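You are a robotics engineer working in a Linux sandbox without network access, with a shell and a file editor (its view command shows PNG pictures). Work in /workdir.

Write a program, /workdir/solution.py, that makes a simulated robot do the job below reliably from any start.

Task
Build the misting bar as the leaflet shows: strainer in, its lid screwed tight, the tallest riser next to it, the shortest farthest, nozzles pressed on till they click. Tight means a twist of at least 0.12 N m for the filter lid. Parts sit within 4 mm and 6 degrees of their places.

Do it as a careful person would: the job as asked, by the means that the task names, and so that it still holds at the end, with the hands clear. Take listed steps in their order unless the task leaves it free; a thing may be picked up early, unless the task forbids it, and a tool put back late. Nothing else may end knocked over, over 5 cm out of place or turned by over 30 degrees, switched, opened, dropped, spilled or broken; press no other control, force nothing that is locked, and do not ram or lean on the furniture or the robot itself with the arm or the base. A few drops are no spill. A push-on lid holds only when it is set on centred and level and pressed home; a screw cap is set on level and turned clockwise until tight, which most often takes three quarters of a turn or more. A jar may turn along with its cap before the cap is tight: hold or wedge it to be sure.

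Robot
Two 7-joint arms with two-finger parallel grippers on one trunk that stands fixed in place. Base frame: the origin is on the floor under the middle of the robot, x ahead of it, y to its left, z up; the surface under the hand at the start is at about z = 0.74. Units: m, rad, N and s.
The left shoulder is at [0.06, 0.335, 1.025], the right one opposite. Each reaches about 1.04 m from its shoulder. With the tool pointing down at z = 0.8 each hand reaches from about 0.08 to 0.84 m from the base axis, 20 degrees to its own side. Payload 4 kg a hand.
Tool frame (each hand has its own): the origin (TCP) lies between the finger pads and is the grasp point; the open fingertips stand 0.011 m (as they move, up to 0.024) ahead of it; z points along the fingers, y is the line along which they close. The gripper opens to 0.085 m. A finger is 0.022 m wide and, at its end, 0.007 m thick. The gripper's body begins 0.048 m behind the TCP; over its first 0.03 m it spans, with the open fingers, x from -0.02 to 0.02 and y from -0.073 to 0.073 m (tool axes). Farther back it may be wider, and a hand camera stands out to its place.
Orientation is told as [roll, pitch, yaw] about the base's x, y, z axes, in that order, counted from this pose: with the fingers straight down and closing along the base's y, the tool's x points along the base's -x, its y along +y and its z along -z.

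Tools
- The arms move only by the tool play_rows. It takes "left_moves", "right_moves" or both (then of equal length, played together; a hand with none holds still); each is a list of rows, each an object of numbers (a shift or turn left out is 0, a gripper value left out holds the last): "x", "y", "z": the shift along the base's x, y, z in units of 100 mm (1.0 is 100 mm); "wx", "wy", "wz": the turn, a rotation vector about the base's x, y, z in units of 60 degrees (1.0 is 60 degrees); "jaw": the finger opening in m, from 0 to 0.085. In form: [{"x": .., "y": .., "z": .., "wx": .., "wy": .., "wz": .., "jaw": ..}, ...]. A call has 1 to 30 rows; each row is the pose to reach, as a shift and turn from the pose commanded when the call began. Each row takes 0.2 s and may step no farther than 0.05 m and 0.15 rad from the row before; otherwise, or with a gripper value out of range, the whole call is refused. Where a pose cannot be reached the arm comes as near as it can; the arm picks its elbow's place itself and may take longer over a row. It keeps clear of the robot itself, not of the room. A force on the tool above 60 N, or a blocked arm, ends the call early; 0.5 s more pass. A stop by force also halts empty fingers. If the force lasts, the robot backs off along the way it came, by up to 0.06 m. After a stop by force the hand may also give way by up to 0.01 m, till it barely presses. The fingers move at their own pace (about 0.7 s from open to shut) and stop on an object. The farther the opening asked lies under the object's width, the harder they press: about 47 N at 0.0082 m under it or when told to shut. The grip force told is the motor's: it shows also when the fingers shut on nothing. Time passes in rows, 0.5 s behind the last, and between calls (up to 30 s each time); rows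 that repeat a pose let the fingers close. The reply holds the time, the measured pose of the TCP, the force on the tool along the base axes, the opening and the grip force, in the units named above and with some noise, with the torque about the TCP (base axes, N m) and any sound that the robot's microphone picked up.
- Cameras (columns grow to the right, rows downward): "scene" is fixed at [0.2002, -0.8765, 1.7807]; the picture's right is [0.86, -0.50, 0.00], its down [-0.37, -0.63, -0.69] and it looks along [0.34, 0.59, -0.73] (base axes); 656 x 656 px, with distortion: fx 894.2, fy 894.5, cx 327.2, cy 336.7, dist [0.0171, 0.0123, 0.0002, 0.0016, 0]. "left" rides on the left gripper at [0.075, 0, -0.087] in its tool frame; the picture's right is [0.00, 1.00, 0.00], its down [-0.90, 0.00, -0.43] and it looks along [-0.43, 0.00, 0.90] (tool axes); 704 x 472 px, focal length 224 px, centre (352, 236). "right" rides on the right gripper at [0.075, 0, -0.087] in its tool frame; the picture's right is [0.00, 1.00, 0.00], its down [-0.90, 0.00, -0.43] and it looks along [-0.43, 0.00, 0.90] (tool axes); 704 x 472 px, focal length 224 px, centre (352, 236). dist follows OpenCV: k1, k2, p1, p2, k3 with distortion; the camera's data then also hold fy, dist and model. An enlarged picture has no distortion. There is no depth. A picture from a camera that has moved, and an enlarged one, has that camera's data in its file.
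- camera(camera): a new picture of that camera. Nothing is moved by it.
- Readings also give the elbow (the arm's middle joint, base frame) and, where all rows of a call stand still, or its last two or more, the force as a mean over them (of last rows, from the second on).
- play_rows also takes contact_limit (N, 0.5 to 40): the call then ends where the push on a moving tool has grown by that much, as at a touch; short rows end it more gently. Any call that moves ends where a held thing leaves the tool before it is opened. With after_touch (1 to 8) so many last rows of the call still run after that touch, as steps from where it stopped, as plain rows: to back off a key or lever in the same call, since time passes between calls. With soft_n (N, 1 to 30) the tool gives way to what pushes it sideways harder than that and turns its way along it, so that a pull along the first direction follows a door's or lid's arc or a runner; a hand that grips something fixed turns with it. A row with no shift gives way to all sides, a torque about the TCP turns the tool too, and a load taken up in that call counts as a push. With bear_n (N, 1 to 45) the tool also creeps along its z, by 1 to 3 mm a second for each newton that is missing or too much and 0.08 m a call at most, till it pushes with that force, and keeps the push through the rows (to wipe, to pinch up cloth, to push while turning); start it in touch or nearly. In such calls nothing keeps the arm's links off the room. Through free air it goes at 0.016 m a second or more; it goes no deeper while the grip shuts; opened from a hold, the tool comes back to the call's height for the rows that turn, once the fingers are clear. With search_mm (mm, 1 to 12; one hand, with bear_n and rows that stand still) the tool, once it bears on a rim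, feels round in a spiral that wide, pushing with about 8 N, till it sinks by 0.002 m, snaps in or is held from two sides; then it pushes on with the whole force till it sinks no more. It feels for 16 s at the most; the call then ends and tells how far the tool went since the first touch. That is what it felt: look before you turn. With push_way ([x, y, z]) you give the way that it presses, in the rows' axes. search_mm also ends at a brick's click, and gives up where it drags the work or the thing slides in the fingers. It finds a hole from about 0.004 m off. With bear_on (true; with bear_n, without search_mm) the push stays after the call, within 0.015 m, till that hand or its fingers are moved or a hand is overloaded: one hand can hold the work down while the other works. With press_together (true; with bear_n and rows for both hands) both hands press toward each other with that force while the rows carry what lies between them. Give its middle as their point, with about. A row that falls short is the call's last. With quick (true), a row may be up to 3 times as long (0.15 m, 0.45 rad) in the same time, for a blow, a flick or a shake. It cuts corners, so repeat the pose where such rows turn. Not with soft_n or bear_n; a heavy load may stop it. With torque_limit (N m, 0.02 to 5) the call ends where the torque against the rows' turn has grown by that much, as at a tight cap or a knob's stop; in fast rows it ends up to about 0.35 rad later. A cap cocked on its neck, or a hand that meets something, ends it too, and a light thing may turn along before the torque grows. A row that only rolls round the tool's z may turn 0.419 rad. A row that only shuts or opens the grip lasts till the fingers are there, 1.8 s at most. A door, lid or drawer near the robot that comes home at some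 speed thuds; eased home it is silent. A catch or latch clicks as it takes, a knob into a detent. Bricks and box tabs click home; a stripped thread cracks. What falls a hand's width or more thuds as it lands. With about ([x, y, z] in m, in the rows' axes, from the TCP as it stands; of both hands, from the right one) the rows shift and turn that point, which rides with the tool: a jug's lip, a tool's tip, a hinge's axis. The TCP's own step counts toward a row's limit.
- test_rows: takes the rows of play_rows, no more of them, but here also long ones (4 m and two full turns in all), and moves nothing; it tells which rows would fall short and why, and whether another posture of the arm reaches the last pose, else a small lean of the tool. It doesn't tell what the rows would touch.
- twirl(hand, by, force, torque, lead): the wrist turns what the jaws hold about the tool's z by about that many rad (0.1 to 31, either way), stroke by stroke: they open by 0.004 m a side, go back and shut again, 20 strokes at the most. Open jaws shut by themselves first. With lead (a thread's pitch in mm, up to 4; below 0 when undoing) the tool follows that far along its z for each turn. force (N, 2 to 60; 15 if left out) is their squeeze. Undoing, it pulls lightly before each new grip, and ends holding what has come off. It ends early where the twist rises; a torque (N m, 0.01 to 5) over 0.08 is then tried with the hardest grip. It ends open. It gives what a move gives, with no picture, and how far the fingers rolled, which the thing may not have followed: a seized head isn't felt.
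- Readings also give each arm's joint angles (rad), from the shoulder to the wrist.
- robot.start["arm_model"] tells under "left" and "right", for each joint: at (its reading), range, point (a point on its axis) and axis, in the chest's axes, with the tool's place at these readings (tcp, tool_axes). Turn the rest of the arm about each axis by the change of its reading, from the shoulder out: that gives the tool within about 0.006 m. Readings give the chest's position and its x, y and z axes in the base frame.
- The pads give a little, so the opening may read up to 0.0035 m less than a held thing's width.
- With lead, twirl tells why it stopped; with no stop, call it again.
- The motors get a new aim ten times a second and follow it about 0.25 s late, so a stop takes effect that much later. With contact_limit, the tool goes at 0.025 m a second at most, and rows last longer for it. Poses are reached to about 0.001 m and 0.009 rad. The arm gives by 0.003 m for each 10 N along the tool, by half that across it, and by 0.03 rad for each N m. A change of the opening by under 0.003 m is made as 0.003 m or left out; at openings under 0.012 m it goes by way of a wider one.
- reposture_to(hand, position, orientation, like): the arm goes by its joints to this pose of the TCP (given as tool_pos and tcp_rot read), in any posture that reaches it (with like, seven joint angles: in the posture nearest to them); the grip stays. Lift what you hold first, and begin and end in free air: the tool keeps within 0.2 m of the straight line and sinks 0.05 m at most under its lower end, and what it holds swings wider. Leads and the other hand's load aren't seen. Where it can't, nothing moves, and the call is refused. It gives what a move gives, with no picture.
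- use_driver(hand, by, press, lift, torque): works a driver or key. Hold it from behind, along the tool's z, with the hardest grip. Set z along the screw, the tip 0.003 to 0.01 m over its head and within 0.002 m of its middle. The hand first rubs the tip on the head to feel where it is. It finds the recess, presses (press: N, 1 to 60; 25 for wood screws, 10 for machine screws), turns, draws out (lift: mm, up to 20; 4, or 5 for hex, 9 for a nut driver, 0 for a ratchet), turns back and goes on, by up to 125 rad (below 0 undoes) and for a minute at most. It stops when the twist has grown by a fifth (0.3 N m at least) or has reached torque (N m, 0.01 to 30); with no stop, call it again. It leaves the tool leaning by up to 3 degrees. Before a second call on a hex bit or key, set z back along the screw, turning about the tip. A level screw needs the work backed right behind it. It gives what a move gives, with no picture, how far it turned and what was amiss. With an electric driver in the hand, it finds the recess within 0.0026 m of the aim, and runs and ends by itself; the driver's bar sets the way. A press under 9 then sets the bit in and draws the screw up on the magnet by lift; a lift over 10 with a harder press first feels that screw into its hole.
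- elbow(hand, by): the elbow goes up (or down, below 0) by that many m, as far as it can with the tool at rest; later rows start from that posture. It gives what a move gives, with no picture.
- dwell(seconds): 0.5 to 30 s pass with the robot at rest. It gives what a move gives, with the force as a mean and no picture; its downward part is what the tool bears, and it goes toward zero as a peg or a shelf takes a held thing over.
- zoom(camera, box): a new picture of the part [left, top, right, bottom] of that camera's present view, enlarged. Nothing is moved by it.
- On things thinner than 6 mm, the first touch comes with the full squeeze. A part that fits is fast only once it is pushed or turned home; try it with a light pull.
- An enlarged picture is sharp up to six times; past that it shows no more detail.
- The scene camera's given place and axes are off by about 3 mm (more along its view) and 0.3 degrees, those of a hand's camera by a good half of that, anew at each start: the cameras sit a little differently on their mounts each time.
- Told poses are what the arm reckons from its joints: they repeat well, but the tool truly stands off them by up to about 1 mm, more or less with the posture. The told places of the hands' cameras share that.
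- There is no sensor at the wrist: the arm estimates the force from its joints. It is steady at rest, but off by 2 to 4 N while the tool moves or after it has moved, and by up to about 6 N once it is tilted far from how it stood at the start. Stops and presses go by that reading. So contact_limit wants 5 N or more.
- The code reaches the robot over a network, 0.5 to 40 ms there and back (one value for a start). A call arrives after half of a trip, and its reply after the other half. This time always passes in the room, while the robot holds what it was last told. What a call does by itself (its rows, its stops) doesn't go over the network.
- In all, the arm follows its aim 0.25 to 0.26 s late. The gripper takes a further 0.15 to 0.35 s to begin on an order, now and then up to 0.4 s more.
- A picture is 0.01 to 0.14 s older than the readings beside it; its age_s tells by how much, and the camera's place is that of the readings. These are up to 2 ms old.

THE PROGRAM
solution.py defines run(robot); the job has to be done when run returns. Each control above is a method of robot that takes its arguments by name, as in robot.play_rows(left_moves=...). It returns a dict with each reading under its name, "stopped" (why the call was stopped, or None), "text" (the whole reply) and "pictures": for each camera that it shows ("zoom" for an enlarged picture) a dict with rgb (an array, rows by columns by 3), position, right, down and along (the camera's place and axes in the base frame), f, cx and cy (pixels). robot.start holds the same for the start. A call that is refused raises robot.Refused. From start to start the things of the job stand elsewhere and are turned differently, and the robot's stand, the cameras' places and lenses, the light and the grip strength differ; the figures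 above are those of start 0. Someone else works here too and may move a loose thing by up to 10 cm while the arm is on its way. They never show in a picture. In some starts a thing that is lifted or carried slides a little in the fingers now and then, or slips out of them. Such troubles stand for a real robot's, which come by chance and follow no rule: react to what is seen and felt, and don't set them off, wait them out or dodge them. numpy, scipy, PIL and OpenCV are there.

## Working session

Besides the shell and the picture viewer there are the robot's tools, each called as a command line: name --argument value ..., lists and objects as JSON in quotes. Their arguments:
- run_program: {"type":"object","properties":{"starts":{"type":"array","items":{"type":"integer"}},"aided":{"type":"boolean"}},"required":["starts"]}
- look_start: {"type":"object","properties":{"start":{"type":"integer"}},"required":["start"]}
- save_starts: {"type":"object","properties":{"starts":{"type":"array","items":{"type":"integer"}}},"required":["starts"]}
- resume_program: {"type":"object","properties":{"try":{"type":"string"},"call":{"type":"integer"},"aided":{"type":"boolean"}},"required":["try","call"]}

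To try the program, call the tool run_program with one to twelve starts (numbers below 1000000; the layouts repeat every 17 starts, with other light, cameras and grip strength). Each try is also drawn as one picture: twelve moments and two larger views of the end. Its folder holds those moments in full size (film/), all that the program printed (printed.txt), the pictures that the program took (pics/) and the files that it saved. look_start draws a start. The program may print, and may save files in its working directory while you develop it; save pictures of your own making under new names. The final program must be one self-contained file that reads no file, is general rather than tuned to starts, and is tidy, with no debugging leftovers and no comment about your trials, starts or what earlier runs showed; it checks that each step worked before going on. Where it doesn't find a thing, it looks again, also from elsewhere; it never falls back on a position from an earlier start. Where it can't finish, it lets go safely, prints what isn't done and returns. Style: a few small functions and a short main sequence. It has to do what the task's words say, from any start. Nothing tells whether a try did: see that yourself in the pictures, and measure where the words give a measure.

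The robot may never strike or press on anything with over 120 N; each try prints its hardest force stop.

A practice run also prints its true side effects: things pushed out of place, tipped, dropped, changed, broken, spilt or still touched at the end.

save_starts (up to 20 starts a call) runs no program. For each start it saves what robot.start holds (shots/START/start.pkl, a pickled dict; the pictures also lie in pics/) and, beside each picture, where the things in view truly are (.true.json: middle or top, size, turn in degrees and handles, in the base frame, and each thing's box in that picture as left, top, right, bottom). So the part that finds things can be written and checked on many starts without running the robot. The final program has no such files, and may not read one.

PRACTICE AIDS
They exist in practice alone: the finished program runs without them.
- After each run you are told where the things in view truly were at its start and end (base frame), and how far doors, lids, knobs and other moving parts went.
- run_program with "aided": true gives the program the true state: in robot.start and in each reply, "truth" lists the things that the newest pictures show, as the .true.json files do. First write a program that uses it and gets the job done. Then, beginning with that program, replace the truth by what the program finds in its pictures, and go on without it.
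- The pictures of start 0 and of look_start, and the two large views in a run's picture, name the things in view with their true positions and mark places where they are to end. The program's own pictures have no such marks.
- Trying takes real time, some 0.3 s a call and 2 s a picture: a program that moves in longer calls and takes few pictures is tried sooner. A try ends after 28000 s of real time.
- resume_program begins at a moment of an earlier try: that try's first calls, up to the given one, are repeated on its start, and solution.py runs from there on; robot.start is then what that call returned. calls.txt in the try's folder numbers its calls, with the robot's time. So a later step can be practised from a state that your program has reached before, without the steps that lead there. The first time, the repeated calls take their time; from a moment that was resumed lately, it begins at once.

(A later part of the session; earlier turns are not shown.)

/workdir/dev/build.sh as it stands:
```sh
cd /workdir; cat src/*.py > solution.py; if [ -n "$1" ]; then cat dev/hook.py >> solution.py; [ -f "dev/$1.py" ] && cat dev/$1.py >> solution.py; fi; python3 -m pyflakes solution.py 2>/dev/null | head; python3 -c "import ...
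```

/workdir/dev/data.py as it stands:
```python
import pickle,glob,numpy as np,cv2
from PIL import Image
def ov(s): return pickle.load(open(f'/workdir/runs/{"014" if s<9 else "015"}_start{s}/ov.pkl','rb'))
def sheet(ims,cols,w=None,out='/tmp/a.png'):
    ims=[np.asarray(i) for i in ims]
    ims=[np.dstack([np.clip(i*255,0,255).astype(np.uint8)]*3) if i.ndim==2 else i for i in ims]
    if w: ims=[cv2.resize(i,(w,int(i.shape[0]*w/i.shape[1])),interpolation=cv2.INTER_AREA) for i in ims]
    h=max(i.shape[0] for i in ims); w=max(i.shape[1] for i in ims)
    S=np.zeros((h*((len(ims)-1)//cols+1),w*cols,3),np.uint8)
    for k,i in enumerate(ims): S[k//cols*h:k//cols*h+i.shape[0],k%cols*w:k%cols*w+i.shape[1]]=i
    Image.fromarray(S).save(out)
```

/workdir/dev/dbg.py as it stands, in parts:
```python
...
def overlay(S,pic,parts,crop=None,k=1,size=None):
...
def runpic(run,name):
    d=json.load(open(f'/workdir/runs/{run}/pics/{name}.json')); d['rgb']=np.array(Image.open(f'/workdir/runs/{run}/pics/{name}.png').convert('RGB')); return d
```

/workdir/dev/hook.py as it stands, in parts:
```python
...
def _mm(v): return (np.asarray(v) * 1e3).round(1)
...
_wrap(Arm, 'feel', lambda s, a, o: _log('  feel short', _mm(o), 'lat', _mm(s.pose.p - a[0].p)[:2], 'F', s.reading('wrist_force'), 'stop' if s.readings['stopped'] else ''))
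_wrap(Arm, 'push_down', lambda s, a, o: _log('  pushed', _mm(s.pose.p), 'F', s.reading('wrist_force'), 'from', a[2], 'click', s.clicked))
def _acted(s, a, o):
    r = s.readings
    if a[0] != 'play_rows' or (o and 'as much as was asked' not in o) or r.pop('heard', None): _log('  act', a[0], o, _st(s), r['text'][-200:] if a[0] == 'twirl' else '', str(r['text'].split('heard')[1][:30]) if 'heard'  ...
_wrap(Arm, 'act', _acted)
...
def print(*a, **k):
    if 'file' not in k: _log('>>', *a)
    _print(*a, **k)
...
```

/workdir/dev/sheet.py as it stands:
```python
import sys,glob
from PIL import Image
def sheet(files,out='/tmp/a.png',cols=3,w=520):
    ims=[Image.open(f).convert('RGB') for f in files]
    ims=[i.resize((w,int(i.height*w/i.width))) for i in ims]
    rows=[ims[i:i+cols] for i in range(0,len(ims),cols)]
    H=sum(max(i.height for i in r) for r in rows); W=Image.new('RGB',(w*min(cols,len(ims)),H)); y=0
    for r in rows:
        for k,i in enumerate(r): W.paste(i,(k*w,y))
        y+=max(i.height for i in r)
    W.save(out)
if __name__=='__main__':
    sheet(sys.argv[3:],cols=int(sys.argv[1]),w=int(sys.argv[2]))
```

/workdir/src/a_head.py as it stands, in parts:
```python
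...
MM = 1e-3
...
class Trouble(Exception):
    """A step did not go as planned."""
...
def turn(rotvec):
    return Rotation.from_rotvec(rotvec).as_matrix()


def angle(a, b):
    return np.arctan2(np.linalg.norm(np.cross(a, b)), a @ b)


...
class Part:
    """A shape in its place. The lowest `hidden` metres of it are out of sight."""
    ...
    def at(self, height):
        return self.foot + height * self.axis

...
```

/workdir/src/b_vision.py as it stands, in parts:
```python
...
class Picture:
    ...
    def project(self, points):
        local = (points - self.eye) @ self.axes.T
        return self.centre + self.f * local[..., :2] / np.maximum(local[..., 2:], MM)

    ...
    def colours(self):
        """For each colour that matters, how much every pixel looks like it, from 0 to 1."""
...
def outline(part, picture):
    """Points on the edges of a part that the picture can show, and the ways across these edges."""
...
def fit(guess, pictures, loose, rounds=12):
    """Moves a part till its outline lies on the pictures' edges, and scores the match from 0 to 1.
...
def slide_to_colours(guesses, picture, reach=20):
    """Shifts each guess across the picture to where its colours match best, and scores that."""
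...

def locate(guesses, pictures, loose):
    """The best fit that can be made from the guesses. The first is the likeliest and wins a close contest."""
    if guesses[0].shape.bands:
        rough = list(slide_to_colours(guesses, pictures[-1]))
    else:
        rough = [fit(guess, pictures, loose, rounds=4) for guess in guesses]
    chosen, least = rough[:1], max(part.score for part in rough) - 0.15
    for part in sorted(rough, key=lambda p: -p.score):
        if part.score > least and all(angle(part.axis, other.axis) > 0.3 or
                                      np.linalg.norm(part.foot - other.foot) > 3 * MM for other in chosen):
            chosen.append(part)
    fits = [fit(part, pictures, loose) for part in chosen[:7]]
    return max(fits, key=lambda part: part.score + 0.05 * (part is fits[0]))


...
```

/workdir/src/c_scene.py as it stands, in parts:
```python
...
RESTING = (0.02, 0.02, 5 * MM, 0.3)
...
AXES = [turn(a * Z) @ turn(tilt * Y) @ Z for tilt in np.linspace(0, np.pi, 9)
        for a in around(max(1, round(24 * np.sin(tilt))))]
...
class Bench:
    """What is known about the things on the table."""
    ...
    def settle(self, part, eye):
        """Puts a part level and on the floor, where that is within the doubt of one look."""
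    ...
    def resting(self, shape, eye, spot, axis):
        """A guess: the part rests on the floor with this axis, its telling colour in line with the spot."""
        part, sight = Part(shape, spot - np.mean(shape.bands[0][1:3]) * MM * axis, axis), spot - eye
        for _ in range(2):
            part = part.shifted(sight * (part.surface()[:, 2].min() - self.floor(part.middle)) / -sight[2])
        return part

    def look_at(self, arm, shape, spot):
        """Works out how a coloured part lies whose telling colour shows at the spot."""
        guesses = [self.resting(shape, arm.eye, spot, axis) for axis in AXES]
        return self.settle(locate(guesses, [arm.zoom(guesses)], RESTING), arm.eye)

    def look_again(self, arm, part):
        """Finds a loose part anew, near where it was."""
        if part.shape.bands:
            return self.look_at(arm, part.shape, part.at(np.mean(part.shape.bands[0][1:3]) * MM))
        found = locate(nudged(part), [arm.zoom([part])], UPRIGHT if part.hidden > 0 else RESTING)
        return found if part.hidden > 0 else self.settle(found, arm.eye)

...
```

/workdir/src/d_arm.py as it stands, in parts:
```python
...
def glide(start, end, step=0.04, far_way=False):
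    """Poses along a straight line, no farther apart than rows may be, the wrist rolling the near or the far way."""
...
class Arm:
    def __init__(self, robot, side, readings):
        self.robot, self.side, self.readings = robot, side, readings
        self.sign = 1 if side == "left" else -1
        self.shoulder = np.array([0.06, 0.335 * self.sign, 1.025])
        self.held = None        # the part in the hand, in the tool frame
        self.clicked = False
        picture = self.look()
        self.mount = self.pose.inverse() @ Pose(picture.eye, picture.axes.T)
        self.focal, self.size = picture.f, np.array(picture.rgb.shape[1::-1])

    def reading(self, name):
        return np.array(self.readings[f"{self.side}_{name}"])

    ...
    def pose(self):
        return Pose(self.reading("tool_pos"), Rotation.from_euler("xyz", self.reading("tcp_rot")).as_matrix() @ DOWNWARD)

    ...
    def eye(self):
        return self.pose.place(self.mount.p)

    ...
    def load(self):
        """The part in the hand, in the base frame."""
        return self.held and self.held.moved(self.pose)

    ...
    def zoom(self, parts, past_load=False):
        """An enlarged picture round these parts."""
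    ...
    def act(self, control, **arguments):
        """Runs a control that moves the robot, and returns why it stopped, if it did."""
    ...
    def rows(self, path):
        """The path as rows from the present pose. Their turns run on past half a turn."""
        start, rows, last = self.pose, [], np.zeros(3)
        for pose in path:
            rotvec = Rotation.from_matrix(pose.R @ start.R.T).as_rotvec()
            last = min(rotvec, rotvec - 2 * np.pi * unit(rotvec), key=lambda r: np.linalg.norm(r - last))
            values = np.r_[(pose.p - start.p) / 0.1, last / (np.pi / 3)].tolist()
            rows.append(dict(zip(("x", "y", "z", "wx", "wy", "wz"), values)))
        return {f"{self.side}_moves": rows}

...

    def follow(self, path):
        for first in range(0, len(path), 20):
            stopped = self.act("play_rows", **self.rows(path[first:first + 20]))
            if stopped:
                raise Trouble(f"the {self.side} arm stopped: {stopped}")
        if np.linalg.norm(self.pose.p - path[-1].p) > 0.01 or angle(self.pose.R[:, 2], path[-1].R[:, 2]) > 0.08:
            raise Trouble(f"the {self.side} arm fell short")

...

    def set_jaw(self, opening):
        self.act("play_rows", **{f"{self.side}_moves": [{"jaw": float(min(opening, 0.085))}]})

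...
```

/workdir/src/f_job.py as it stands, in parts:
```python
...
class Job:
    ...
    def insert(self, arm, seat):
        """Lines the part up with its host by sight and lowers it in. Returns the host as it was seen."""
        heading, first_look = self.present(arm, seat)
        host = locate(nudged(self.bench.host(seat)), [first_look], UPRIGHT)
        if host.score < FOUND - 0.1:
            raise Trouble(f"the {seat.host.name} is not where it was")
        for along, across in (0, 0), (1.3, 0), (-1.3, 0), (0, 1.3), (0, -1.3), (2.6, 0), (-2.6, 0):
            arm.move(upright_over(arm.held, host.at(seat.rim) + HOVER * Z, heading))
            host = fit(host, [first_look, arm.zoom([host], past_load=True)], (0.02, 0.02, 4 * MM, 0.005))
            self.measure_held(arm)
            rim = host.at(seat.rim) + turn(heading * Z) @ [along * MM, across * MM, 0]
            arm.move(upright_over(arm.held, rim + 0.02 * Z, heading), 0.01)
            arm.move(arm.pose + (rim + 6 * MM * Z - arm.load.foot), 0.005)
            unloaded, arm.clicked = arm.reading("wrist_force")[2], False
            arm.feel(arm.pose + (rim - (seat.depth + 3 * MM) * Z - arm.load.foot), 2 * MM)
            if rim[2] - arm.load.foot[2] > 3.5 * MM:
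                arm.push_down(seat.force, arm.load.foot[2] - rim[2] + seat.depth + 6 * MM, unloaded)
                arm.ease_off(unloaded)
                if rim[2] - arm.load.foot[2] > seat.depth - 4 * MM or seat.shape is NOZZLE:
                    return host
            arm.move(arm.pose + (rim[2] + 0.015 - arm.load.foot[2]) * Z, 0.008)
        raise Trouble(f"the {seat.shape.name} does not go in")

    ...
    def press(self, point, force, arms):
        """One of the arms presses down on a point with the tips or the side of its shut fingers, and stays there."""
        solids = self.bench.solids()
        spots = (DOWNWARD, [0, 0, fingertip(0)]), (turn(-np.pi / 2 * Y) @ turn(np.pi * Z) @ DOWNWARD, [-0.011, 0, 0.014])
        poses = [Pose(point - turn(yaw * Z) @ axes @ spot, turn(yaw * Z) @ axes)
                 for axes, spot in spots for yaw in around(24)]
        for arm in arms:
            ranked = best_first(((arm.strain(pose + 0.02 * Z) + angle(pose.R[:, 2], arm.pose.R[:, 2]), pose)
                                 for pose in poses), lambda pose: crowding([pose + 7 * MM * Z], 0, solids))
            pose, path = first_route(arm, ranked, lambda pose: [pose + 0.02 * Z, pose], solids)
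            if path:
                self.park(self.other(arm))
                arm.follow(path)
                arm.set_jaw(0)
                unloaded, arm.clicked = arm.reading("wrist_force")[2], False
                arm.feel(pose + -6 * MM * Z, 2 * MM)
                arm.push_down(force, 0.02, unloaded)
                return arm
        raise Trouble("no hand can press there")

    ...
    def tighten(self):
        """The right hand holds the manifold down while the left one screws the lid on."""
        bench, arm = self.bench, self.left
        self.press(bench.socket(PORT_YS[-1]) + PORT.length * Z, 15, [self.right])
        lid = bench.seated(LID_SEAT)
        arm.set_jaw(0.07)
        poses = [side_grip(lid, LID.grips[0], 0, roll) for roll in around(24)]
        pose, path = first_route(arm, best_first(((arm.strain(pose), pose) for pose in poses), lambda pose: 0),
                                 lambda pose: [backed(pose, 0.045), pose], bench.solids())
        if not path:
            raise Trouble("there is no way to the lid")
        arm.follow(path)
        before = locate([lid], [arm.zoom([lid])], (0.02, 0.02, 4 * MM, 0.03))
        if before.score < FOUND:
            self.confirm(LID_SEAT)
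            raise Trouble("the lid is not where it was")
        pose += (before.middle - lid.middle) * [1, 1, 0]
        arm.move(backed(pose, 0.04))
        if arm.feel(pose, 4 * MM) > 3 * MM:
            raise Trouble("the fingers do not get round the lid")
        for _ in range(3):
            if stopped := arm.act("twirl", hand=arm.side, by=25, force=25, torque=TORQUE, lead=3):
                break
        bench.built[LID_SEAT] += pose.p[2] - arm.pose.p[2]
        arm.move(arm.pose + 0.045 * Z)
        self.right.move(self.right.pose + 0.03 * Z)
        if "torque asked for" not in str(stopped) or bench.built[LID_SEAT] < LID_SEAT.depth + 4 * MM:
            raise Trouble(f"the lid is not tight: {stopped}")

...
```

```bash
cd /workdir/runs/017_start0; cut -c1-250 log.txt | sed -n '14,34p;$p'; echo; tail -28 log.txt | cut -c1-260
```

```text
[  46.6]   took True left p [565.4 233.1 852.2] q 0.24 0.57 0.08 1.78 -0.08 0.58 0.08 F [-0.1  1.2  0.3] gap 29.3 gf 17.7 elb [ 284.  280. 1378.] opening 44.6 tool tilt 12 beta 12
[  49.4]    fit#7 measure_held strainer 0.84 foot [563.3  74.5 865.1] tilt 2.4 err [ 0.8 -2.4  3.1] tilt 2
[  49.4]   held foot [-8.5 -0.4 60.5] slant 11.8
[  49.4]   presented heading 330 left p [559.5  76.2 926. ] q 0.47 0.56 0.02 1.52 -0.03 0.86 0.09 F [0.9 1.  1.2] gap 29.3 gf 18.0 elb [ 260.  233. 1382.]
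[  49.4]    fit#8 insert bowl 0.85 foot [630.8  41.2 790.6] tilt 0.0 
[  51.0]    fit#9 insert bowl 0.84 foot [630.7  41.2 790.8] tilt 0.0 
[  51.0]    fit#10 measure_held strainer 0.82 foot [630.9  41.4 863. ] tilt 2.4 err [ 1.3 -2.5  3. ] tilt 2
[  51.0]   held foot [-9.  -0.  60.8] slant 11.7
[  58.6]   feel short 4.4 lat [0.7 0.6] F [-0.4  3.7  7.1] 
[  58.6]   pushed [628.2  43.5 853.4] F [-0.4  3.7  7.1] from 1.3 click False
[  62.7]   sits strainer in the bowl True 0.72 [631.9  41.6 793.1] err [ 1.7 -2.3  4.1] tilt 0
[  62.7] install lid on the bowl
[  62.7] search lid on the bowl
[  68.0]    fit#12 find_racked short riser 0.53 foot [ 570.9 -262.3  756.2] tilt 0.0 err [1.  4.7 0.2] tilt 0
[  68.0]    fit#13 look_at filter lid 0.69 foot [748.8 209.5 754.7] tilt 0.8 err [ 1.  -1.4  2.5] tilt 0
[  68.0]    fit#14 look_at nozzle 0.38 foot [ 649.5 -322.5  769.6] tilt 123.5 err [  3.4 -15.2  -0.1] tilt 90
[  76.2]    fit#15 look_at filter lid 0.73 foot [737.4 211.9 754.9] tilt 22.8 err [-4.2 -0.5  1.4] tilt 0
[  76.2]   took False left p [735.1 212.6 842.7] q 0.20 0.92 0.08 1.09 -0.10 0.93 0.11 F [0.  1.5 0.3] gap 66.4 gf 0.1 elb [ 390.  268. 1278.] opening 66.4 tool tilt 12 beta 12
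[  78.8]    fit#16 look_at filter lid 0.68 foot [738.5 207.9 760.2] tilt 28.0 err [-1.6 -2.8  6.1] tilt 0
[  78.8]   took False left p [741.4 210.4 848.3] q 0.20 1.08 0.09 0.70 -0.09 1.32 0.10 F [0.8 1.  1.8] gap 66.4 gf 0.0 elb [ 425.  263. 1223.] opening 66.4 tool tilt 2 beta 25
[  83.0]    fit#17 look_at filter lid 0.65 foot [756.6 216.  764. ] tilt 31.2 err [0.9 0.9 9.4] tilt 0
[ 389.2] cpu 45.293520239

[ 226.0]    fit#58 insert strainer 0.80 foot [630.9  41.7 792.7] tilt 0.0 err [ 0.9 -2.3  3.7] tilt 0
[ 227.3]    fit#59 insert strainer 0.80 foot [630.8  41.8 793. ] tilt 0.1 err [ 0.8 -2.2  4. ] tilt 0
[ 227.3]    fit#60 measure_held filter lid 0.59 foot [631.6  41.4 866.7] tilt 0.6 err [ 1.8 -2.6  3.5] tilt 1
[ 227.3]   held foot [-2.1  1.6 28.5] slant 11.6
[ 231.7]   feel short 3.2 lat [ 0.2 -0.1] F [-2.5  1.8  7.1] 
[ 231.7]   pushed [628.5  44.8 852.5] F [-2.5  1.8  7.1] from 1.2 click False
[ 235.4]   sits lid on the bowl True 0.76 [631.2  41.4 825.6] err [ 1.4 -2.5  4.4] tilt 0
[ 235.4] tighten
[ 235.4] press   
[ 252.9]   feel short 5.2 lat [0.5 0.7] F [ 1.6 -1.   1.1] stop
[ 258.5]   pushed [ 632.2 -172.3  835.7] F [-2.9 -1.9 16.7] from 1.5 click False
[ 266.3]    fit#62 tighten filter lid 0.65 foot [631.7  42.1 823.5] tilt 0.9 err [ 1.5 -2.   2.3] tilt 0
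[ 269.6]   feel short 0.6 lat [0.1 0.4] F [0.6 1.1 2.1] 
[ 336.8]   act twirl None left p [630.6  43.9 846. ] q 0.22 1.04 -0.66 0.97 0.60 1.28 2.72 F [1.2 0.7 1.1] gap 74.8 gf 0.0 elb [ 415.  259. 1240.] , 0.089]
right_elbow: [0.3629, -0.226, 1.2979]
chest position: [-0.0003, 0.0001, 1.0245]
chest axes: [[1.0, 0.0, 0.0004], [0.0, 1.0, -0.0001], [-0.0004, 0.0001, 1.0]]
fingers rolled: 15.533
strokes: 6 
[ 375.1]   act twirl the twist at the wrist rose to the torque asked for left p [630.5  44.3 845.2] q 0.44 0.95 -0.06 1.00 0.06 1.18 0.14 F [0.8 0.2 0. ] gap 75.1 gf 0.0 elb [ 372.  190. 1269.] n: [-0.0002, 0.0001, 1.0245]
chest axes: [[1.0, 0.0, 0.0004], [0.0, 1.0, -0.0001], [-0.0004, 0.0001, 1.0]]
fingers rolled: 3.368
strokes: 4
stopped: the twist at the wrist rose to the torque asked for 
[ 377.1] >> Trying again: the right arm fell short
[ 377.1] >> Giving up: 6 tries have failed
[ 389.2] >> Not done: lid on the bowl, tall riser in its port, medium riser in its port, short riser in its port, nozzle on the tall riser, nozzle on the medium riser, nozzle on the short riser
[ 389.2] cpu 45.293520239
```

```bash
cd /workdir/runs/017_start0; python3 ../../dev/sheet.py 4 300 f013* f015* f016* f017* f056* f060* f061* f062*; tail -12 calls.txt; ls pics | sed -n '20,40p' | tr '\n' ' '
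```

```text
260 267.1 s play_rows
261 269.6 s play_rows
262 336.8 s twirl
263 375.1 s twirl
264 376.2 s play_rows
265 377.1 s play_rows
266 377.1 s test_rows
267 381.8 s play_rows
268 383.5 s play_rows
269 383.6 s test_rows
270 388.1 s play_rows
271 389.2 s play_rows
014_zoom.png 015_zoom.json 015_zoom.png 016_zoom.json 016_zoom.png 017_zoom.json 017_zoom.png 018_zoom.json 018_zoom.png 024_zoom.json 024_zoom.png 029_zoom.json 029_zoom.png 039_zoom.json 039_zoom.png 040_zoom.json 040_zoom.png 042_zoom.json 042_zoom.png 043_zoom.json 043_zoom.png 
```

View /tmp/a.png

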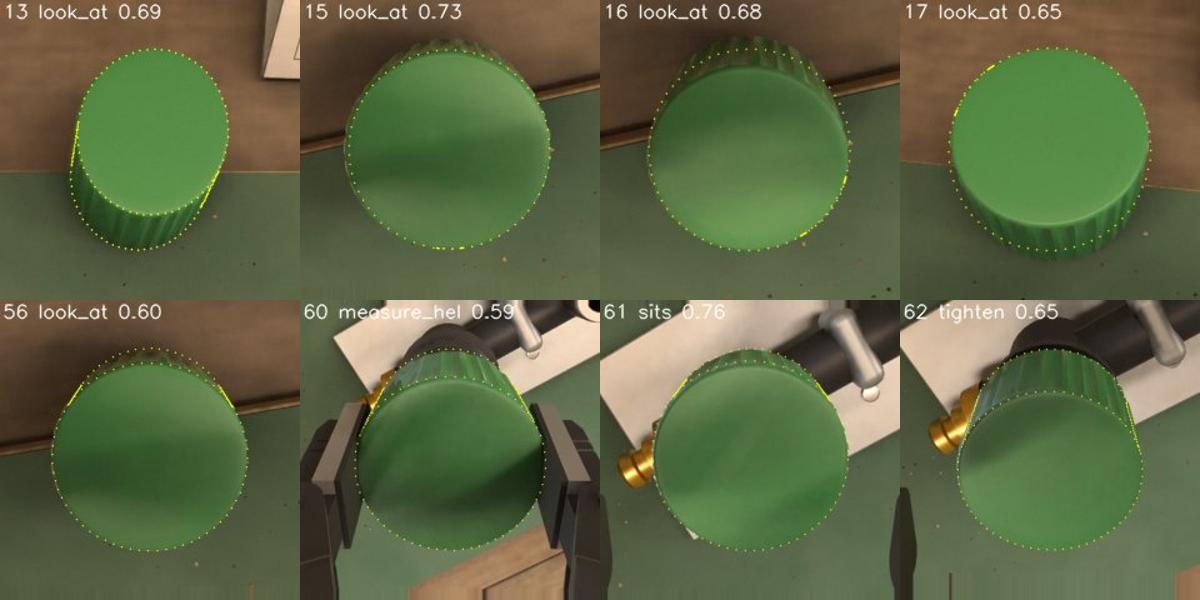

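```bash
cd /workdir; cat > dev/ed.py <<'E'
def sub(f,a,b):
    f='/workdir/'+f; s=open(f).read(); assert s.count(a)==1,(f,a,s.count(a)); open(f,'w').write(s.replace(a,b))
E
python3 - <<'E'
import sys; sys.path.insert(0,'dev')
from ed import sub
sub('src/b_vision.py','''def locate(guesses, pictures, loose):
    """The best fit that can be made from the guesses. The first is the likeliest and wins a close contest."""''','''def locate(guesses, pictures, loose, trust=0.05):
    """The best fit that can be made from the guesses. The first is the likeliest and has a head start, `trust`."""''')
sub('src/b_vision.py','part.score + 0.05 * (part is fits[0])','part.score + trust * (part is fits[0])')
sub('src/c_scene.py','''    def look_at(self, arm, shape, spot):
        """Works out how a coloured part lies whose telling colour shows at the spot."""
        guesses = [self.resting(shape, arm.eye, spot, axis) for axis in AXES]
        return self.settle(locate(guesses, [arm.zoom(guesses)], RESTING), arm.eye)
''','''    def look_at(self, arm, shape, spot, earlier=()):
        """Works out how a coloured part lies whose telling colour shows at the spot."""
        guesses = [*earlier, *(self.resting(shape, arm.eye, spot, axis) for axis in AXES)]
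        return self.settle(locate(guesses, [arm.zoom(guesses)], RESTING, 0.18 if earlier else 0.07), arm.eye)
''')
sub('src/c_scene.py','''part.at(np.mean(part.shape.bands[0][1:3]) * MM))
''','''part.at(np.mean(part.shape.bands[0][1:3]) * MM), [part])
''')
sub('src/d_arm.py','''        self.clicked = False
''','''        self.aim = None         # the commanded pose, while something keeps the tool from reaching it
        self.clicked = False
''')
sub('src/d_arm.py','''        """The path as rows from the present pose. Their turns run on past half a turn."""
        start, rows, last = self.pose, [], np.zeros(3)''','''        """The path as rows. Their turns run on past half a turn."""
        start, rows, last = self.aim or self.pose, [], np.zeros(3)''')
s=open('src/d_arm.py').read()
i,j=s.index('    def follow(self, path):'),s.index('    def set_jaw(')
s=s[:i]+'''    def play(self, path, touching=False, **options):
        stopped = self.act("play_rows", **self.rows(path), **options)
        self.aim = path[-1] if touching and not stopped else None
        return stopped

    def follow(self, path):
        for first in range(0, len(path), 20):
            if stopped := self.play(path[first:first + 20]):
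                raise Trouble(f"the {self.side} arm stopped: {stopped}")
        if np.linalg.norm(self.pose.p - path[-1].p) > 0.01 or angle(self.pose.R[:, 2], path[-1].R[:, 2]) > 0.08:
            raise Trouble(f"the {self.side} arm fell short")

    def move(self, goal, step=0.03):
        self.follow(glide(self.pose, goal, step))

    def feel(self, goal, step):
        """Moves toward the goal till it touches something, and returns how far short it is."""
        path = glide(self.pose, goal, max(step, np.linalg.norm(goal.p - self.pose.p) / 29))
        self.play(path, touching=True, contact_limit=8)
        return np.linalg.norm(goal.p - self.pose.p)

    def push_down(self, force, unloaded):
        """Steps down till something clicks, the push has reached the force, or 12 mm have given way."""
        lowest = self.pose.p[2] - 0.012
        while not self.clicked and self.reading("wrist_force")[2] - unloaded < force and self.pose.p[2] > lowest:
            aim = self.aim or self.pose
            if aim.p[2] < lowest - 0.025 or self.play([aim + -1.5 * MM * Z], touching=True):
                break

    def ease_off(self):
        self.play([self.pose])

'''+s[j:]
open('src/d_arm.py','w').write(s)
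sub('src/f_job.py','''                arm.push_down(seat.force, arm.load.foot[2] - rim[2] + seat.depth + 6 * MM, unloaded)
                arm.ease_off(unloaded)
''','''                arm.push_down(seat.force, unloaded)
                arm.ease_off()
''')
sub('src/f_job.py','arm.push_down(force, 0.02, unloaded)','arm.push_down(force, unloaded)')
sub('src/f_job.py','''        for _ in range(3):
            if stopped := arm.act("twirl"''','''        arm.ease_off()
        for _ in range(4):
            if stopped := arm.act("twirl"''')
sub('dev/hook.py',"'from', a[2], 'click'","'from', a[1], 'aim', _mm((s.aim or s.pose).p - s.pose.p), 'click'")
sub('dev/hook.py',"r['text'][-200:] if a[0] == 'twirl' else ''","r.get('fingers rolled') if a[0] == 'twirl' else ''")
E
sh dev/build.sh dbg
```

```text
1286 solution.py
```

run_program --starts '[0]' --aided true

```text
start 0: the program ran to its end; ended at 274 s after 191 calls; force stops 0; side effects: none; picture: runs/018_start0/film.png
truly, at the start (base frame, m): strainer middle [0.568, 0.234, 0.778], turned -95.0 degrees; tall riser middle [0.63, -0.267, 0.827], turned -90.0 degrees; medium riser middle [0.69, -0.267, 0.812], turned -90.0 degrees; short riser middle [0.57, -0.267, 0.797], turned -90.0 degrees; filter lid middle [0.748, 0.211, 0.769], turned -97.0 degrees; mist nozzle middle [0.559, -0.342, 0.762], turned 116.0 degrees; mist nozzle middle [0.645, -0.319, 0.762], turned -79.0 degrees; mist nozzle middle [0.685, -0.408, 0.75], turned -82.0 degrees; mist manifold middle [0.63, -0.05, 0.789], turned -90.0 degrees; green potting board middle [0.62, -0.052, 0.76], turned -90.0 degrees
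truly, at the end (base frame, m): strainer middle [0.63, 0.043, 0.815], turned -118.0 degrees; tall riser middle [0.63, -0.267, 0.827], turned -90.0 degrees; medium riser middle [0.69, -0.267, 0.812], turned -90.0 degrees; short riser middle [0.57, -0.267, 0.797], turned -90.0 degrees; filter lid middle [0.445, 0.147, 0.765], turned -119.0 degrees; mist nozzle middle [0.561, -0.341, 0.762], turned 26.0 degrees; mist nozzle middle [0.647, -0.319, 0.762], turned 10.0 degrees; mist nozzle middle [0.685, -0.408, 0.75], turned -82.0 degrees
Trying again: the left arm fell short
Trying again: the left arm fell short
Trying again: the strainer is not where it was
Trying again: the strainer is not where it was
Trying again: the strainer is not where it was
Trying again: the strainer is not where it was
Giving up: 6 tries have failed
Not done: lid on the bowl, tall riser in its port, medium riser in its port, short riser in its port, nozzle on the tall riser, nozzle on the medium riser, nozzle on the short riser
```

```bash
cd /workdir/runs/018_start0; cut -c1-250 log.txt | sed -n '15,56p'
```

```text
[  43.1]   held foot [-7.9  1.  60.1] slant 12.0
[  43.1]   presented heading 330 left p [559.3  78.1 924.6] q 0.57 0.56 0.17 1.54 -0.13 0.85 0.17 F [-0.2  0.4  0.3] gap 28.7 gf 17.4 elb [ 250.  214. 1382.]
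[  43.1]    fit#7 insert bowl 0.84 foot [630.6  41.1 790.7] tilt 0.0 
[  44.6]    fit#8 insert bowl 0.79 foot [630.7  41.1 790.3] tilt 0.0 
[  44.6]    fit#9 measure_held strainer 0.79 foot [631.1  40.8 865.1] tilt 0.7 err [ 0.8 -2.3  3.1] tilt 1
[  44.6]   held foot [-7.3  1.3 59.3] slant 11.8
[  52.3]   feel short 5.6 lat [ 0.3 -0.3] F [-1.4  1.9  8.4] 
[  52.3]   pushed [627.5  44.2 852.5] F [-1.4  1.9  8.4] from 1.3 aim [-0.3  0.3 -5.6] click False
[  55.8]   sits strainer in the bowl True 0.74 [631.4  40.6 792.8] err [ 1.2 -1.5  3.8] tilt 0
[  55.8] install lid on the bowl
[  55.8] search lid on the bowl
[  61.0]    fit#11 find_racked short riser 0.53 foot [ 571.3 -256.7  755.9] tilt 0.0 err [ 1.3 10.3 -0.1] tilt 0
[  61.0]    fit#12 look_at filter lid 0.71 foot [749.3 210.2 754.2] tilt 0.9 err [ 1.4 -1.1  2. ] tilt 0
[  68.6]    fit#13 look_at filter lid 0.58 foot [751.4 209.3 756.5] tilt 3.7 err [ 2.3 -1.5  4.2] tilt 0
[  72.6]   feel short 0.6 lat [-0.2  0.3] F [1.7 1.3 1.8] 
[  75.7]   took True left p [746.  211.1 819.8] q 0.27 0.98 0.24 1.04 -0.26 0.93 0.11 F [0.2 0.  0.3] gap 50.8 gf 27.0 elb [ 400.  241. 1256.] opening 66.2 tool tilt 12 beta 12
[  79.1]    fit#14 measure_held filter lid 0.60 foot [561.2  75.6 863.9] tilt 0.7 err [ 0.1 -2.3  1.7] tilt 0
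[  79.1]   held foot [-3.   2.  30.3] slant 11.2
[  79.1]   presented heading 330 left p [559.4  79.  894.2] q 0.55 0.59 0.14 1.57 -0.14 0.78 0.18 F [0.9 0.9 0.9] gap 50.8 gf 27.4 elb [ 265.  212. 1373.]
[  79.1]    fit#15 insert strainer 0.80 foot [630.3  40.7 792.7] tilt 0.0 err [ 0.3 -1.3  3.7] tilt 0
[  80.4]    fit#16 insert strainer 0.80 foot [630.2  40.7 792.9] tilt 0.1 err [ 0.2 -1.3  3.9] tilt 0
[  80.4]    fit#17 measure_held filter lid 0.69 foot [624.8  50.4 874.4] tilt 36.6 err [0.9 0.4 7.9] tilt 1
[  80.4]   held foot [-11.1  -3.5  18.9] slant 47.1
[  84.0] >> Trying again: the left arm fell short
[  84.0] set_down left
[  88.1]   elbow left p [441.2 135.2 795.8] q 0.58 1.16 0.23 1.02 -0.13 1.75 0.14 F [-1.  -1.3  0.6] gap 50.8 gf 27.4 elb [ 386.  123. 1192.]
[  88.1] >> Trying again: the left arm fell short
[  88.1] set_down left
[  94.2]   elbow left p [447.6 134.6 777.2] q 0.57 1.18 0.22 1.02 -0.12 1.71 0.14 F [ 0.  -0.4  0.8] gap 50.8 gf 26.6 elb [ 390.  123. 1184.]
[  94.2]   feel short 5.6 lat [ 0.5 -0.3] F [ 0.  -0.4  0.8] stop
[  95.3]   elbow left p [447.5 134.6 777.1] q 0.58 1.18 0.22 1.02 -0.12 1.71 0.14 F [ 0.2 -0.9  0.6] gap 62.1 gf 0.1 elb [ 390.  123. 1184.]
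[  97.0]   elbow left p [476.7 118.  813.8] q 0.56 1.21 0.22 0.81 -0.12 1.89 0.13 F [-0.7 -0.7  0. ] gap 62.1 gf 0.1 elb [ 397.  126. 1172.]
[  97.0] install lid on the bowl
[  97.0] search lid on the bowl
[ 104.0]    fit#18 find_racked short riser 0.55 foot [ 571.1 -257.6  755.9] tilt 0.0 err [ 1.1  9.4 -0.1] tilt 0
[ 104.0]    fit#19 look_at filter lid 0.60 foot [429.9 151.6 768.8] tilt 88.5 err [ 2.4 -0.8  4.2] tilt 88
[ 111.0]    fit#20 look_at filter lid 0.67 foot [429.6 150.4 767.1] tilt 88.4 err [ 2.2 -2.   2.6] tilt 88
[ 115.0]   feel short 0.6 lat [-0.4 -0.3] F [1.4 1.1 0.5] 
[ 117.6]   took True left p [444.9 142.9 815.1] q 0.38 0.62 0.11 1.87 -0.40 0.74 0.55 F [ 1.9  0.5 -0.3] gap 50.8 gf 23.3 elb [ 290.  244. 1367.] opening 66.3 tool tilt 12 beta 90
[ 128.2]   elbow left p [539.4  17.5 879.5] q 1.05 1.17 -0.10 1.92 1.89 1.64 -3.06 F [-0.8  1.4 -0.3] gap 50.8 gf 23.4 elb [ 258.   -2. 1191.]
[ 128.2]    fit#21 measure_held filter lid 0.63 foot [552.2  18.3 863.7] tilt 1.0 err [-2.1 -1.8  2.5] tilt 1
[ 128.2]   held foot [-15.8   1.4  12.7] slant 89.0
```

```bash
cd /workdir/runs/018_start0; cut -c1-200 log.txt | sed -n '57,62p'; python3 ../../dev/sheet.py 4 300 f014* f017* f019* f020* f021* f022* f013* f016*
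```

```text
[ 128.2]   presented heading 10 left p [539.4  17.5 879.5] q 1.05 1.17 -0.10 1.92 1.89 1.64 -3.06 F [-0.8  1.4 -0.3] gap 50.8 gf 23.4 elb [ 258.   -2. 1191.]
[ 128.2]    fit#22 insert strainer 0.00 foot [623.5  48.6 775.9] tilt 0.0 err [ -6.5   5.6 -13.1] tilt 0
[ 128.2] >> Trying again: the strainer is not where it was
[ 128.2] set_down left
[ 139.8]   feel short 2.8 lat [-0.6 -0.2] F [0.6 1.3 0.9] stop
[ 142.6] install lid on the bowl
```

View /tmp/a.png

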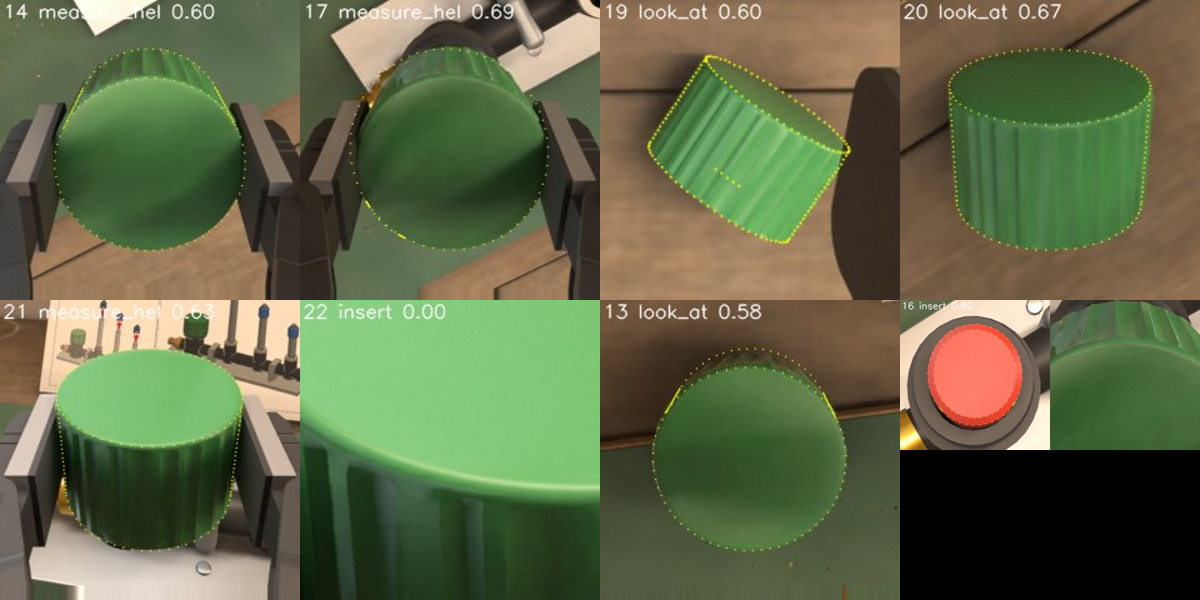

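```bash
cd /workdir; python3 - <<'E'
import sys; sys.path.insert(0,'dev')
from data import ov
o=ov(9)
for z in o['left']['zooms']+o['right']['zooms']: print(z['truth'])
E
ls runs/018_start0/pics | head -8; cat runs/018_start0/pics/*zoom.json | head -c 600
```

```text
{'name': 'strainer', 'centre': [0.585, 0.156, 0.778], 'size': [0.029, 0.029, 0.052], 'yaw': -29.0, 'tilt': 0, 'foot_top_z': [0.752, 0.804]}
{'name': 'filter lid', 'centre': [0.705, 0.337, 0.767], 'size': [0.051, 0.051, 0.034], 'yaw': 166.0, 'tilt': 28, 'foot_top_z': [0.737, 0.796]}
{'name': 'tall riser', 'centre': [0.68, -0.217, 0.827], 'size': [0.015, 0.015, 0.142], 'yaw': -90.0, 'tilt': 0, 'foot_top_z': [0.756, 0.898]}
{'name': 'medium riser', 'centre': [0.74, -0.217, 0.812], 'size': [0.015, 0.015, 0.112], 'yaw': -90.0, 'tilt': 0, 'foot_top_z': [0.756, 0.868]}
{'name': 'short riser', 'centre': [0.62, -0.217, 0.797], 'size': [0.015, 0.015, 0.082], 'yaw': -90.0, 'tilt': 0, 'foot_top_z': [0.756, 0.838]}
{'name': 'mist nozzle', 'centre': [0.56, -0.229, 0.763], 'size': [0.021, 0.021, 0.028], 'yaw': 105.0, 'tilt': 86, 'foot_top_z': [0.748, 0.777]}
{'name': 'mist nozzle', 'centre': [0.69, -0.292, 0.766], 'size': [0.021, 0.021, 0.028], 'yaw': -90.0, 'tilt': 0, 'foot_top_z': [0.752, 0.78]}
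{'name': 'mist nozzle', 'centre': [0.771, -0.309, 0.763], 'size': [0.021, 0.021, 0.028], 'yaw': -11.0, 'tilt': 88, 'foot_top_z': [0.749, 0.776]}
000_left.json
000_left.png
000_right.json
000_right.png
000_scene.json
000_scene.png
001_left.json
001_left.png
{"position": [0.5997, 0.2592, 1.1543], "right": [-0.0015, -1.0, -0.0011], "down": [-0.9833, 0.0013, 0.1818], "along": [-0.1818, 0.0014, -0.9833], "f": 1322.6, "cx": -1372.8, "cy": 359.9, "age_s": 0.024}{"position": [0.5997, 0.2592, 1.1543], "right": [-0.0015, -1.0, -0.0011], "down": [-0.9833, 0.0012, 0.1818], "along": [-0.1818, 0.0014, -0.9833], "f": 1322.6, "cx": -1372.8, "cy": 643.1, "age_s": 0.024}{"position": [0.5997, 0.2592, 1.1543], "right": [-0.0015, -1.0, -0.0011], "down": [-0.9833, 0.0012, 0.1819], "along": [-0.1819, 0.0014, -0.9833], "f": 1322.6, "cx": -1372.8, "cy": 949.9, "age_s": 
```

```bash
cd /workdir; cat > dev/t_rank.py <<'E'
import sys; sys.path.insert(0,'/workdir/dev')
from dbg import *
S=load('e')
SH={'strainer':S.STRAINER,'filter lid':S.LID,'mist nozzle':S.NOZZLE}
cases=[]
for s in range(17):
    o=ov(s); B=S.Bench([S.Picture(o['left']),S.Picture(o['right'])])
    for side in ('left','right'):
        for z in o[side]['zooms']:
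            if z['truth']['name'] in SH: cases.append((f'{s}{side[0]}',B,z,z['truth']))
    if s==0:
        lid=[c[3] for c in cases if c[3]['name']=='filter lid'][0]
        for f in sorted(glob.glob('runs/017_start0/pics/*zoom.json')):
            d=runpic('017_start0',f.split('/')[-1][:-5]); p=S.Picture(d); u=p.project(np.array(lid['centre']))
            if abs(u-[352,236]).max()<90 and d['position'][2]<1.05: cases.append(('n'+f[-13:-10],B,d,lid))
out=[]
for tag,B,z,t in cases:
    sh=SH[t['name']]; p=S.Picture(z); c=np.array(t['centre'])
    spot=c+([0,0,.019] if sh is S.STRAINER and t['tilt']<10 else 0)
    if sh is S.STRAINER and t['tilt']>10:
        m=p.colours['red']; ys,xs=np.nonzero(m>.8); d=np.array([xs.mean()-p.centre[0],ys.mean()-p.centre[1],p.f])@p.axes; spot=p.eye+d*(c[2]-p.eye[2])/d[2]
    g=[B.resting(sh,p.eye,spot,a) for a in S.AXES]
    rough=list(S.slide_to_colours(g,p)); chosen,least=rough[:1],max(q.score for q in rough)-.15
    for part in sorted(rough,key=lambda q:-q.score):
        if part.score>least and all(S.angle(part.axis,o.axis)>.3 or np.linalg.norm(part.foot-o.foot)>.003 for o in chosen): chosen.append(part)
    fits=[S.fit(q,[p],S.RESTING) for q in chosen[:7]]
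    out.append((tag,t['name'],t['tilt'],[(q.score,len(S.outline(q,p)[0]),np.degrees(S.angle(q.axis,S.Z)),np.linalg.norm((q.middle-c)[:2])*1e3) for q in fits]))
pickle.dump(out,open('/tmp/rank.pkl','wb'))
E
time python3 dev/t_rank.py; cat > dev/t_rank2.py <<'E'
import pickle,numpy as np
out=pickle.load(open('/tmp/rank.pkl','rb')); print(len(out))
for name,key in [('mean',lambda s,n,N:s)]+[(f'tot{b}',lambda s,n,N,b=b:(s*(n+10)-b*n)/N) for b in (.2,.3,.4)]:
  for trust in (0,.05):
    bad=[];marg=[]
    for tag,nm,tilt,F in out:
        N=max(f[1] for f in F)+10; k=[key(f[0],f[1],N)+trust*(i==0) for i,f in enumerate(F)]; ok=[abs(f[2]-tilt)<9 and f[3]<6 for f in F]
        b=int(np.argmax(k))
        if not ok[b]: bad.append(f'{tag}:{nm[-4:]}{tilt}->{F[b][2]:.0f}')
        if any(ok) and not all(ok): marg.append(max(x for x,o in zip(k,ok) if o)-max(x for x,o in zip(k,ok) if not o))
    print(name,trust,len(bad),bad[:8],np.sort(marg)[len(bad):][:6].round(2))
E
python3 dev/t_rank2.py
```

```text
116
mean 0 20 ['n066: lid0->18', 'n084: lid0->23', 'n108: lid0->22', 'n141: lid0->20', 'n145: lid0->17', 'n149: lid0->22', 'n158: lid0->35', 'n162: lid0->22'] [0.01 0.01 0.01 0.01 0.02 0.03]
mean 0.05 15 ['n066: lid0->18', 'n084: lid0->23', 'n108: lid0->22', 'n141: lid0->20', 'n145: lid0->17', 'n162: lid0->22', 'n176: lid0->23', 'n180: lid0->17'] [0.04 0.05 0.05 0.05 0.05 0.05]
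tot0.2 0 24 ['n066: lid0->18', 'n084: lid0->23', 'n108: lid0->22', 'n141: lid0->20', 'n145: lid0->17', 'n149: lid0->22', 'n162: lid0->22', 'n176: lid0->23'] [0.02 0.03 0.03 0.04 0.04 0.04]
tot0.2 0.05 8 ['n084: lid0->10', 'n162: lid0->22', 'n180: lid0->17', 'n232: lid0->9', 'n246: lid0->23', '11r:zzle90->99', '14l:iner90->1', '14r:zzle90->107'] [0.02 0.03 0.03 0.03 0.03 0.04]
tot0.3 0 23 ['n066: lid0->18', 'n084: lid0->23', 'n108: lid0->22', 'n141: lid0->20', 'n145: lid0->17', 'n149: lid0->22', 'n162: lid0->22', 'n176: lid0->23'] [0.02 0.03 0.03 0.04 0.04 0.04]
tot0.3 0.05 8 ['n084: lid0->10', 'n162: lid0->22', 'n180: lid0->17', 'n232: lid0->9', 'n246: lid0->23', '11r:zzle90->99', '14l:iner90->1', '14r:zzle90->107'] [0.02 0.02 0.02 0.03 0.03 0.04]
tot0.4 0 25 ['n066: lid0->18', 'n084: lid0->23', 'n108: lid0->22', 'n141: lid0->20', 'n145: lid0->17', 'n149: lid0->22', 'n158: lid0->35', 'n162: lid0->22'] [0.03 0.04 0.04 0.04 0.04 0.05]
tot0.4 0.05 8 ['n084: lid0->10', 'n162: lid0->22', 'n180: lid0->17', 'n232: lid0->9', 'n246: lid0->23', '11r:zzle90->99', '14l:iner90->1', '14r:zzle90->107'] [0.01 0.01 0.02 0.03 0.03 0.04]
real	1m35.060s
user	1m31.881s
sys	0m3.269s
```

```bash
cd /workdir; python3 - <<'E'
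import pickle,numpy as np
for tag,nm,tilt,F in pickle.load(open('/tmp/rank.pkl','rb')):
    if tag in('n066','n084','n162','n246','11r','14l','14r','9l'): print(tag,nm,tilt,' | '.join('%.2f n%d t%.0f e%.0f'%f for f in F))
E
python3 - <<'E'
import sys; sys.path.insert(0,'/workdir/dev')
from dbg import *
S=load('e'); ims=[]
for n in ('066','162','246'):
    p=S.Picture(runpic('017_start0',n+'_zoom')); q=S.fit(S.Part(S.LID,np.array([.7495,.2095,.755]),S.Z),[p],S.RESTING)
    print(q.score,q.foot,q.axis); ims.append(overlay(S,p,[q],crop=1.25,size=400))
sheet(ims,3)
E
```

```text
n066 filter lid 0 0.57 n133 t4 e2 | 0.37 n225 t178 e1 | 0.45 n124 t16 e4 | 0.65 n124 t18 e2 | 0.63 n115 t20 e5 | 0.62 n126 t18 e2 | 0.37 n225 t163 e2
n084 filter lid 0 0.63 n122 t10 e3 | 0.36 n221 t175 e2 | 0.65 n122 t16 e4 | 0.56 n125 t17 e2 | 0.69 n117 t23 e4 | 0.51 n127 t13 e4 | 0.60 n128 t18 e2
n162 filter lid 0 0.49 n124 t10 e3 | 0.32 n222 t169 e4 | 0.61 n128 t18 e2 | 0.62 n122 t17 e4 | 0.73 n113 t22 e4 | 0.62 n128 t18 e2 | 0.50 n127 t13 e4
n246 filter lid 0 0.53 n124 t9 e3 | 0.36 n222 t169 e4 | 0.62 n125 t17 e2 | 0.64 n120 t15 e4 | 0.73 n115 t23 e4 | 0.60 n127 t17 e2 | 0.54 n124 t14 e5
9l strainer 0 0.77 n200 t0 e0 | 0.69 n207 t179 e1 | 0.67 n85 t12 e5
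9l filter lid 28 0.36 n142 t11 e1 | 0.31 n222 t157 e2 | 0.46 n142 t71 e4 | 0.36 n219 t109 e4 | 0.64 n143 t29 e2 | 0.48 n142 t19 e4 | 0.30 n226 t132 e3
11r mist nozzle 90 0.29 n149 t5 e3 | 0.61 n130 t95 e3 | 0.58 n155 t99 e3 | 0.59 n130 t95 e3 | 0.43 n137 t133 e2 | 0.58 n155 t99 e3 | 0.34 n114 t138 e9
11r mist nozzle 90 0.28 n149 t5 e4 | 0.77 n144 t90 e1 | 0.77 n144 t90 e1 | 0.78 n144 t90 e1 | 0.48 n138 t110 e1 | 0.33 n116 t177 e4 | 0.41 n111 t137 e1
11r mist nozzle 90 0.26 n145 t10 e7 | 0.68 n137 t91 e1 | 0.57 n139 t80 e2 | 0.50 n129 t106 e3 | 0.67 n137 t91 e1 | 0.54 n142 t131 e1 | 0.51 n131 t106 e3
14l strainer 90 0.51 n227 t1 e2 | 0.39 n263 t123 e4 | 0.29 n256 t129 e4 | 0.44 n240 t109 e4 | 0.41 n240 t110 e6
14l filter lid 0 0.57 n140 t1 e2 | 0.41 n228 t178 e2 | 0.24 n216 t140 e2 | 0.60 n140 t3 e2 | 0.29 n142 t42 e3 | 0.25 n216 t139 e2 | 0.28 n142 t42 e1
14r mist nozzle 90 0.38 n150 t4 e9 | 0.61 n136 t92 e5 | 0.59 n156 t107 e5 | 0.51 n140 t133 e4
14r mist nozzle 125 0.35 n149 t6 e6 | 0.78 n143 t125 e3 | 0.77 n143 t125 e3 | 0.78 n143 t125 e3 | 0.46 n113 t160 e3 | 0.45 n143 t120 e3 | 0.38 n113 t135 e8
14r mist nozzle 87 0.30 n150 t4 e9 | 0.62 n131 t89 e4 | 0.63 n125 t90 e4 | 0.63 n131 t89 e4 | 0.42 n143 t101 e4
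0.6152078398440167 [0.749 0.208 0.754] [-0.015  0.029  0.999]
0.5088586018851979 [0.745 0.206 0.753] [0.102 0.099 0.99 ]
0.6183330748899364 [0.746 0.207 0.753] [0.089 0.077 0.993]
```

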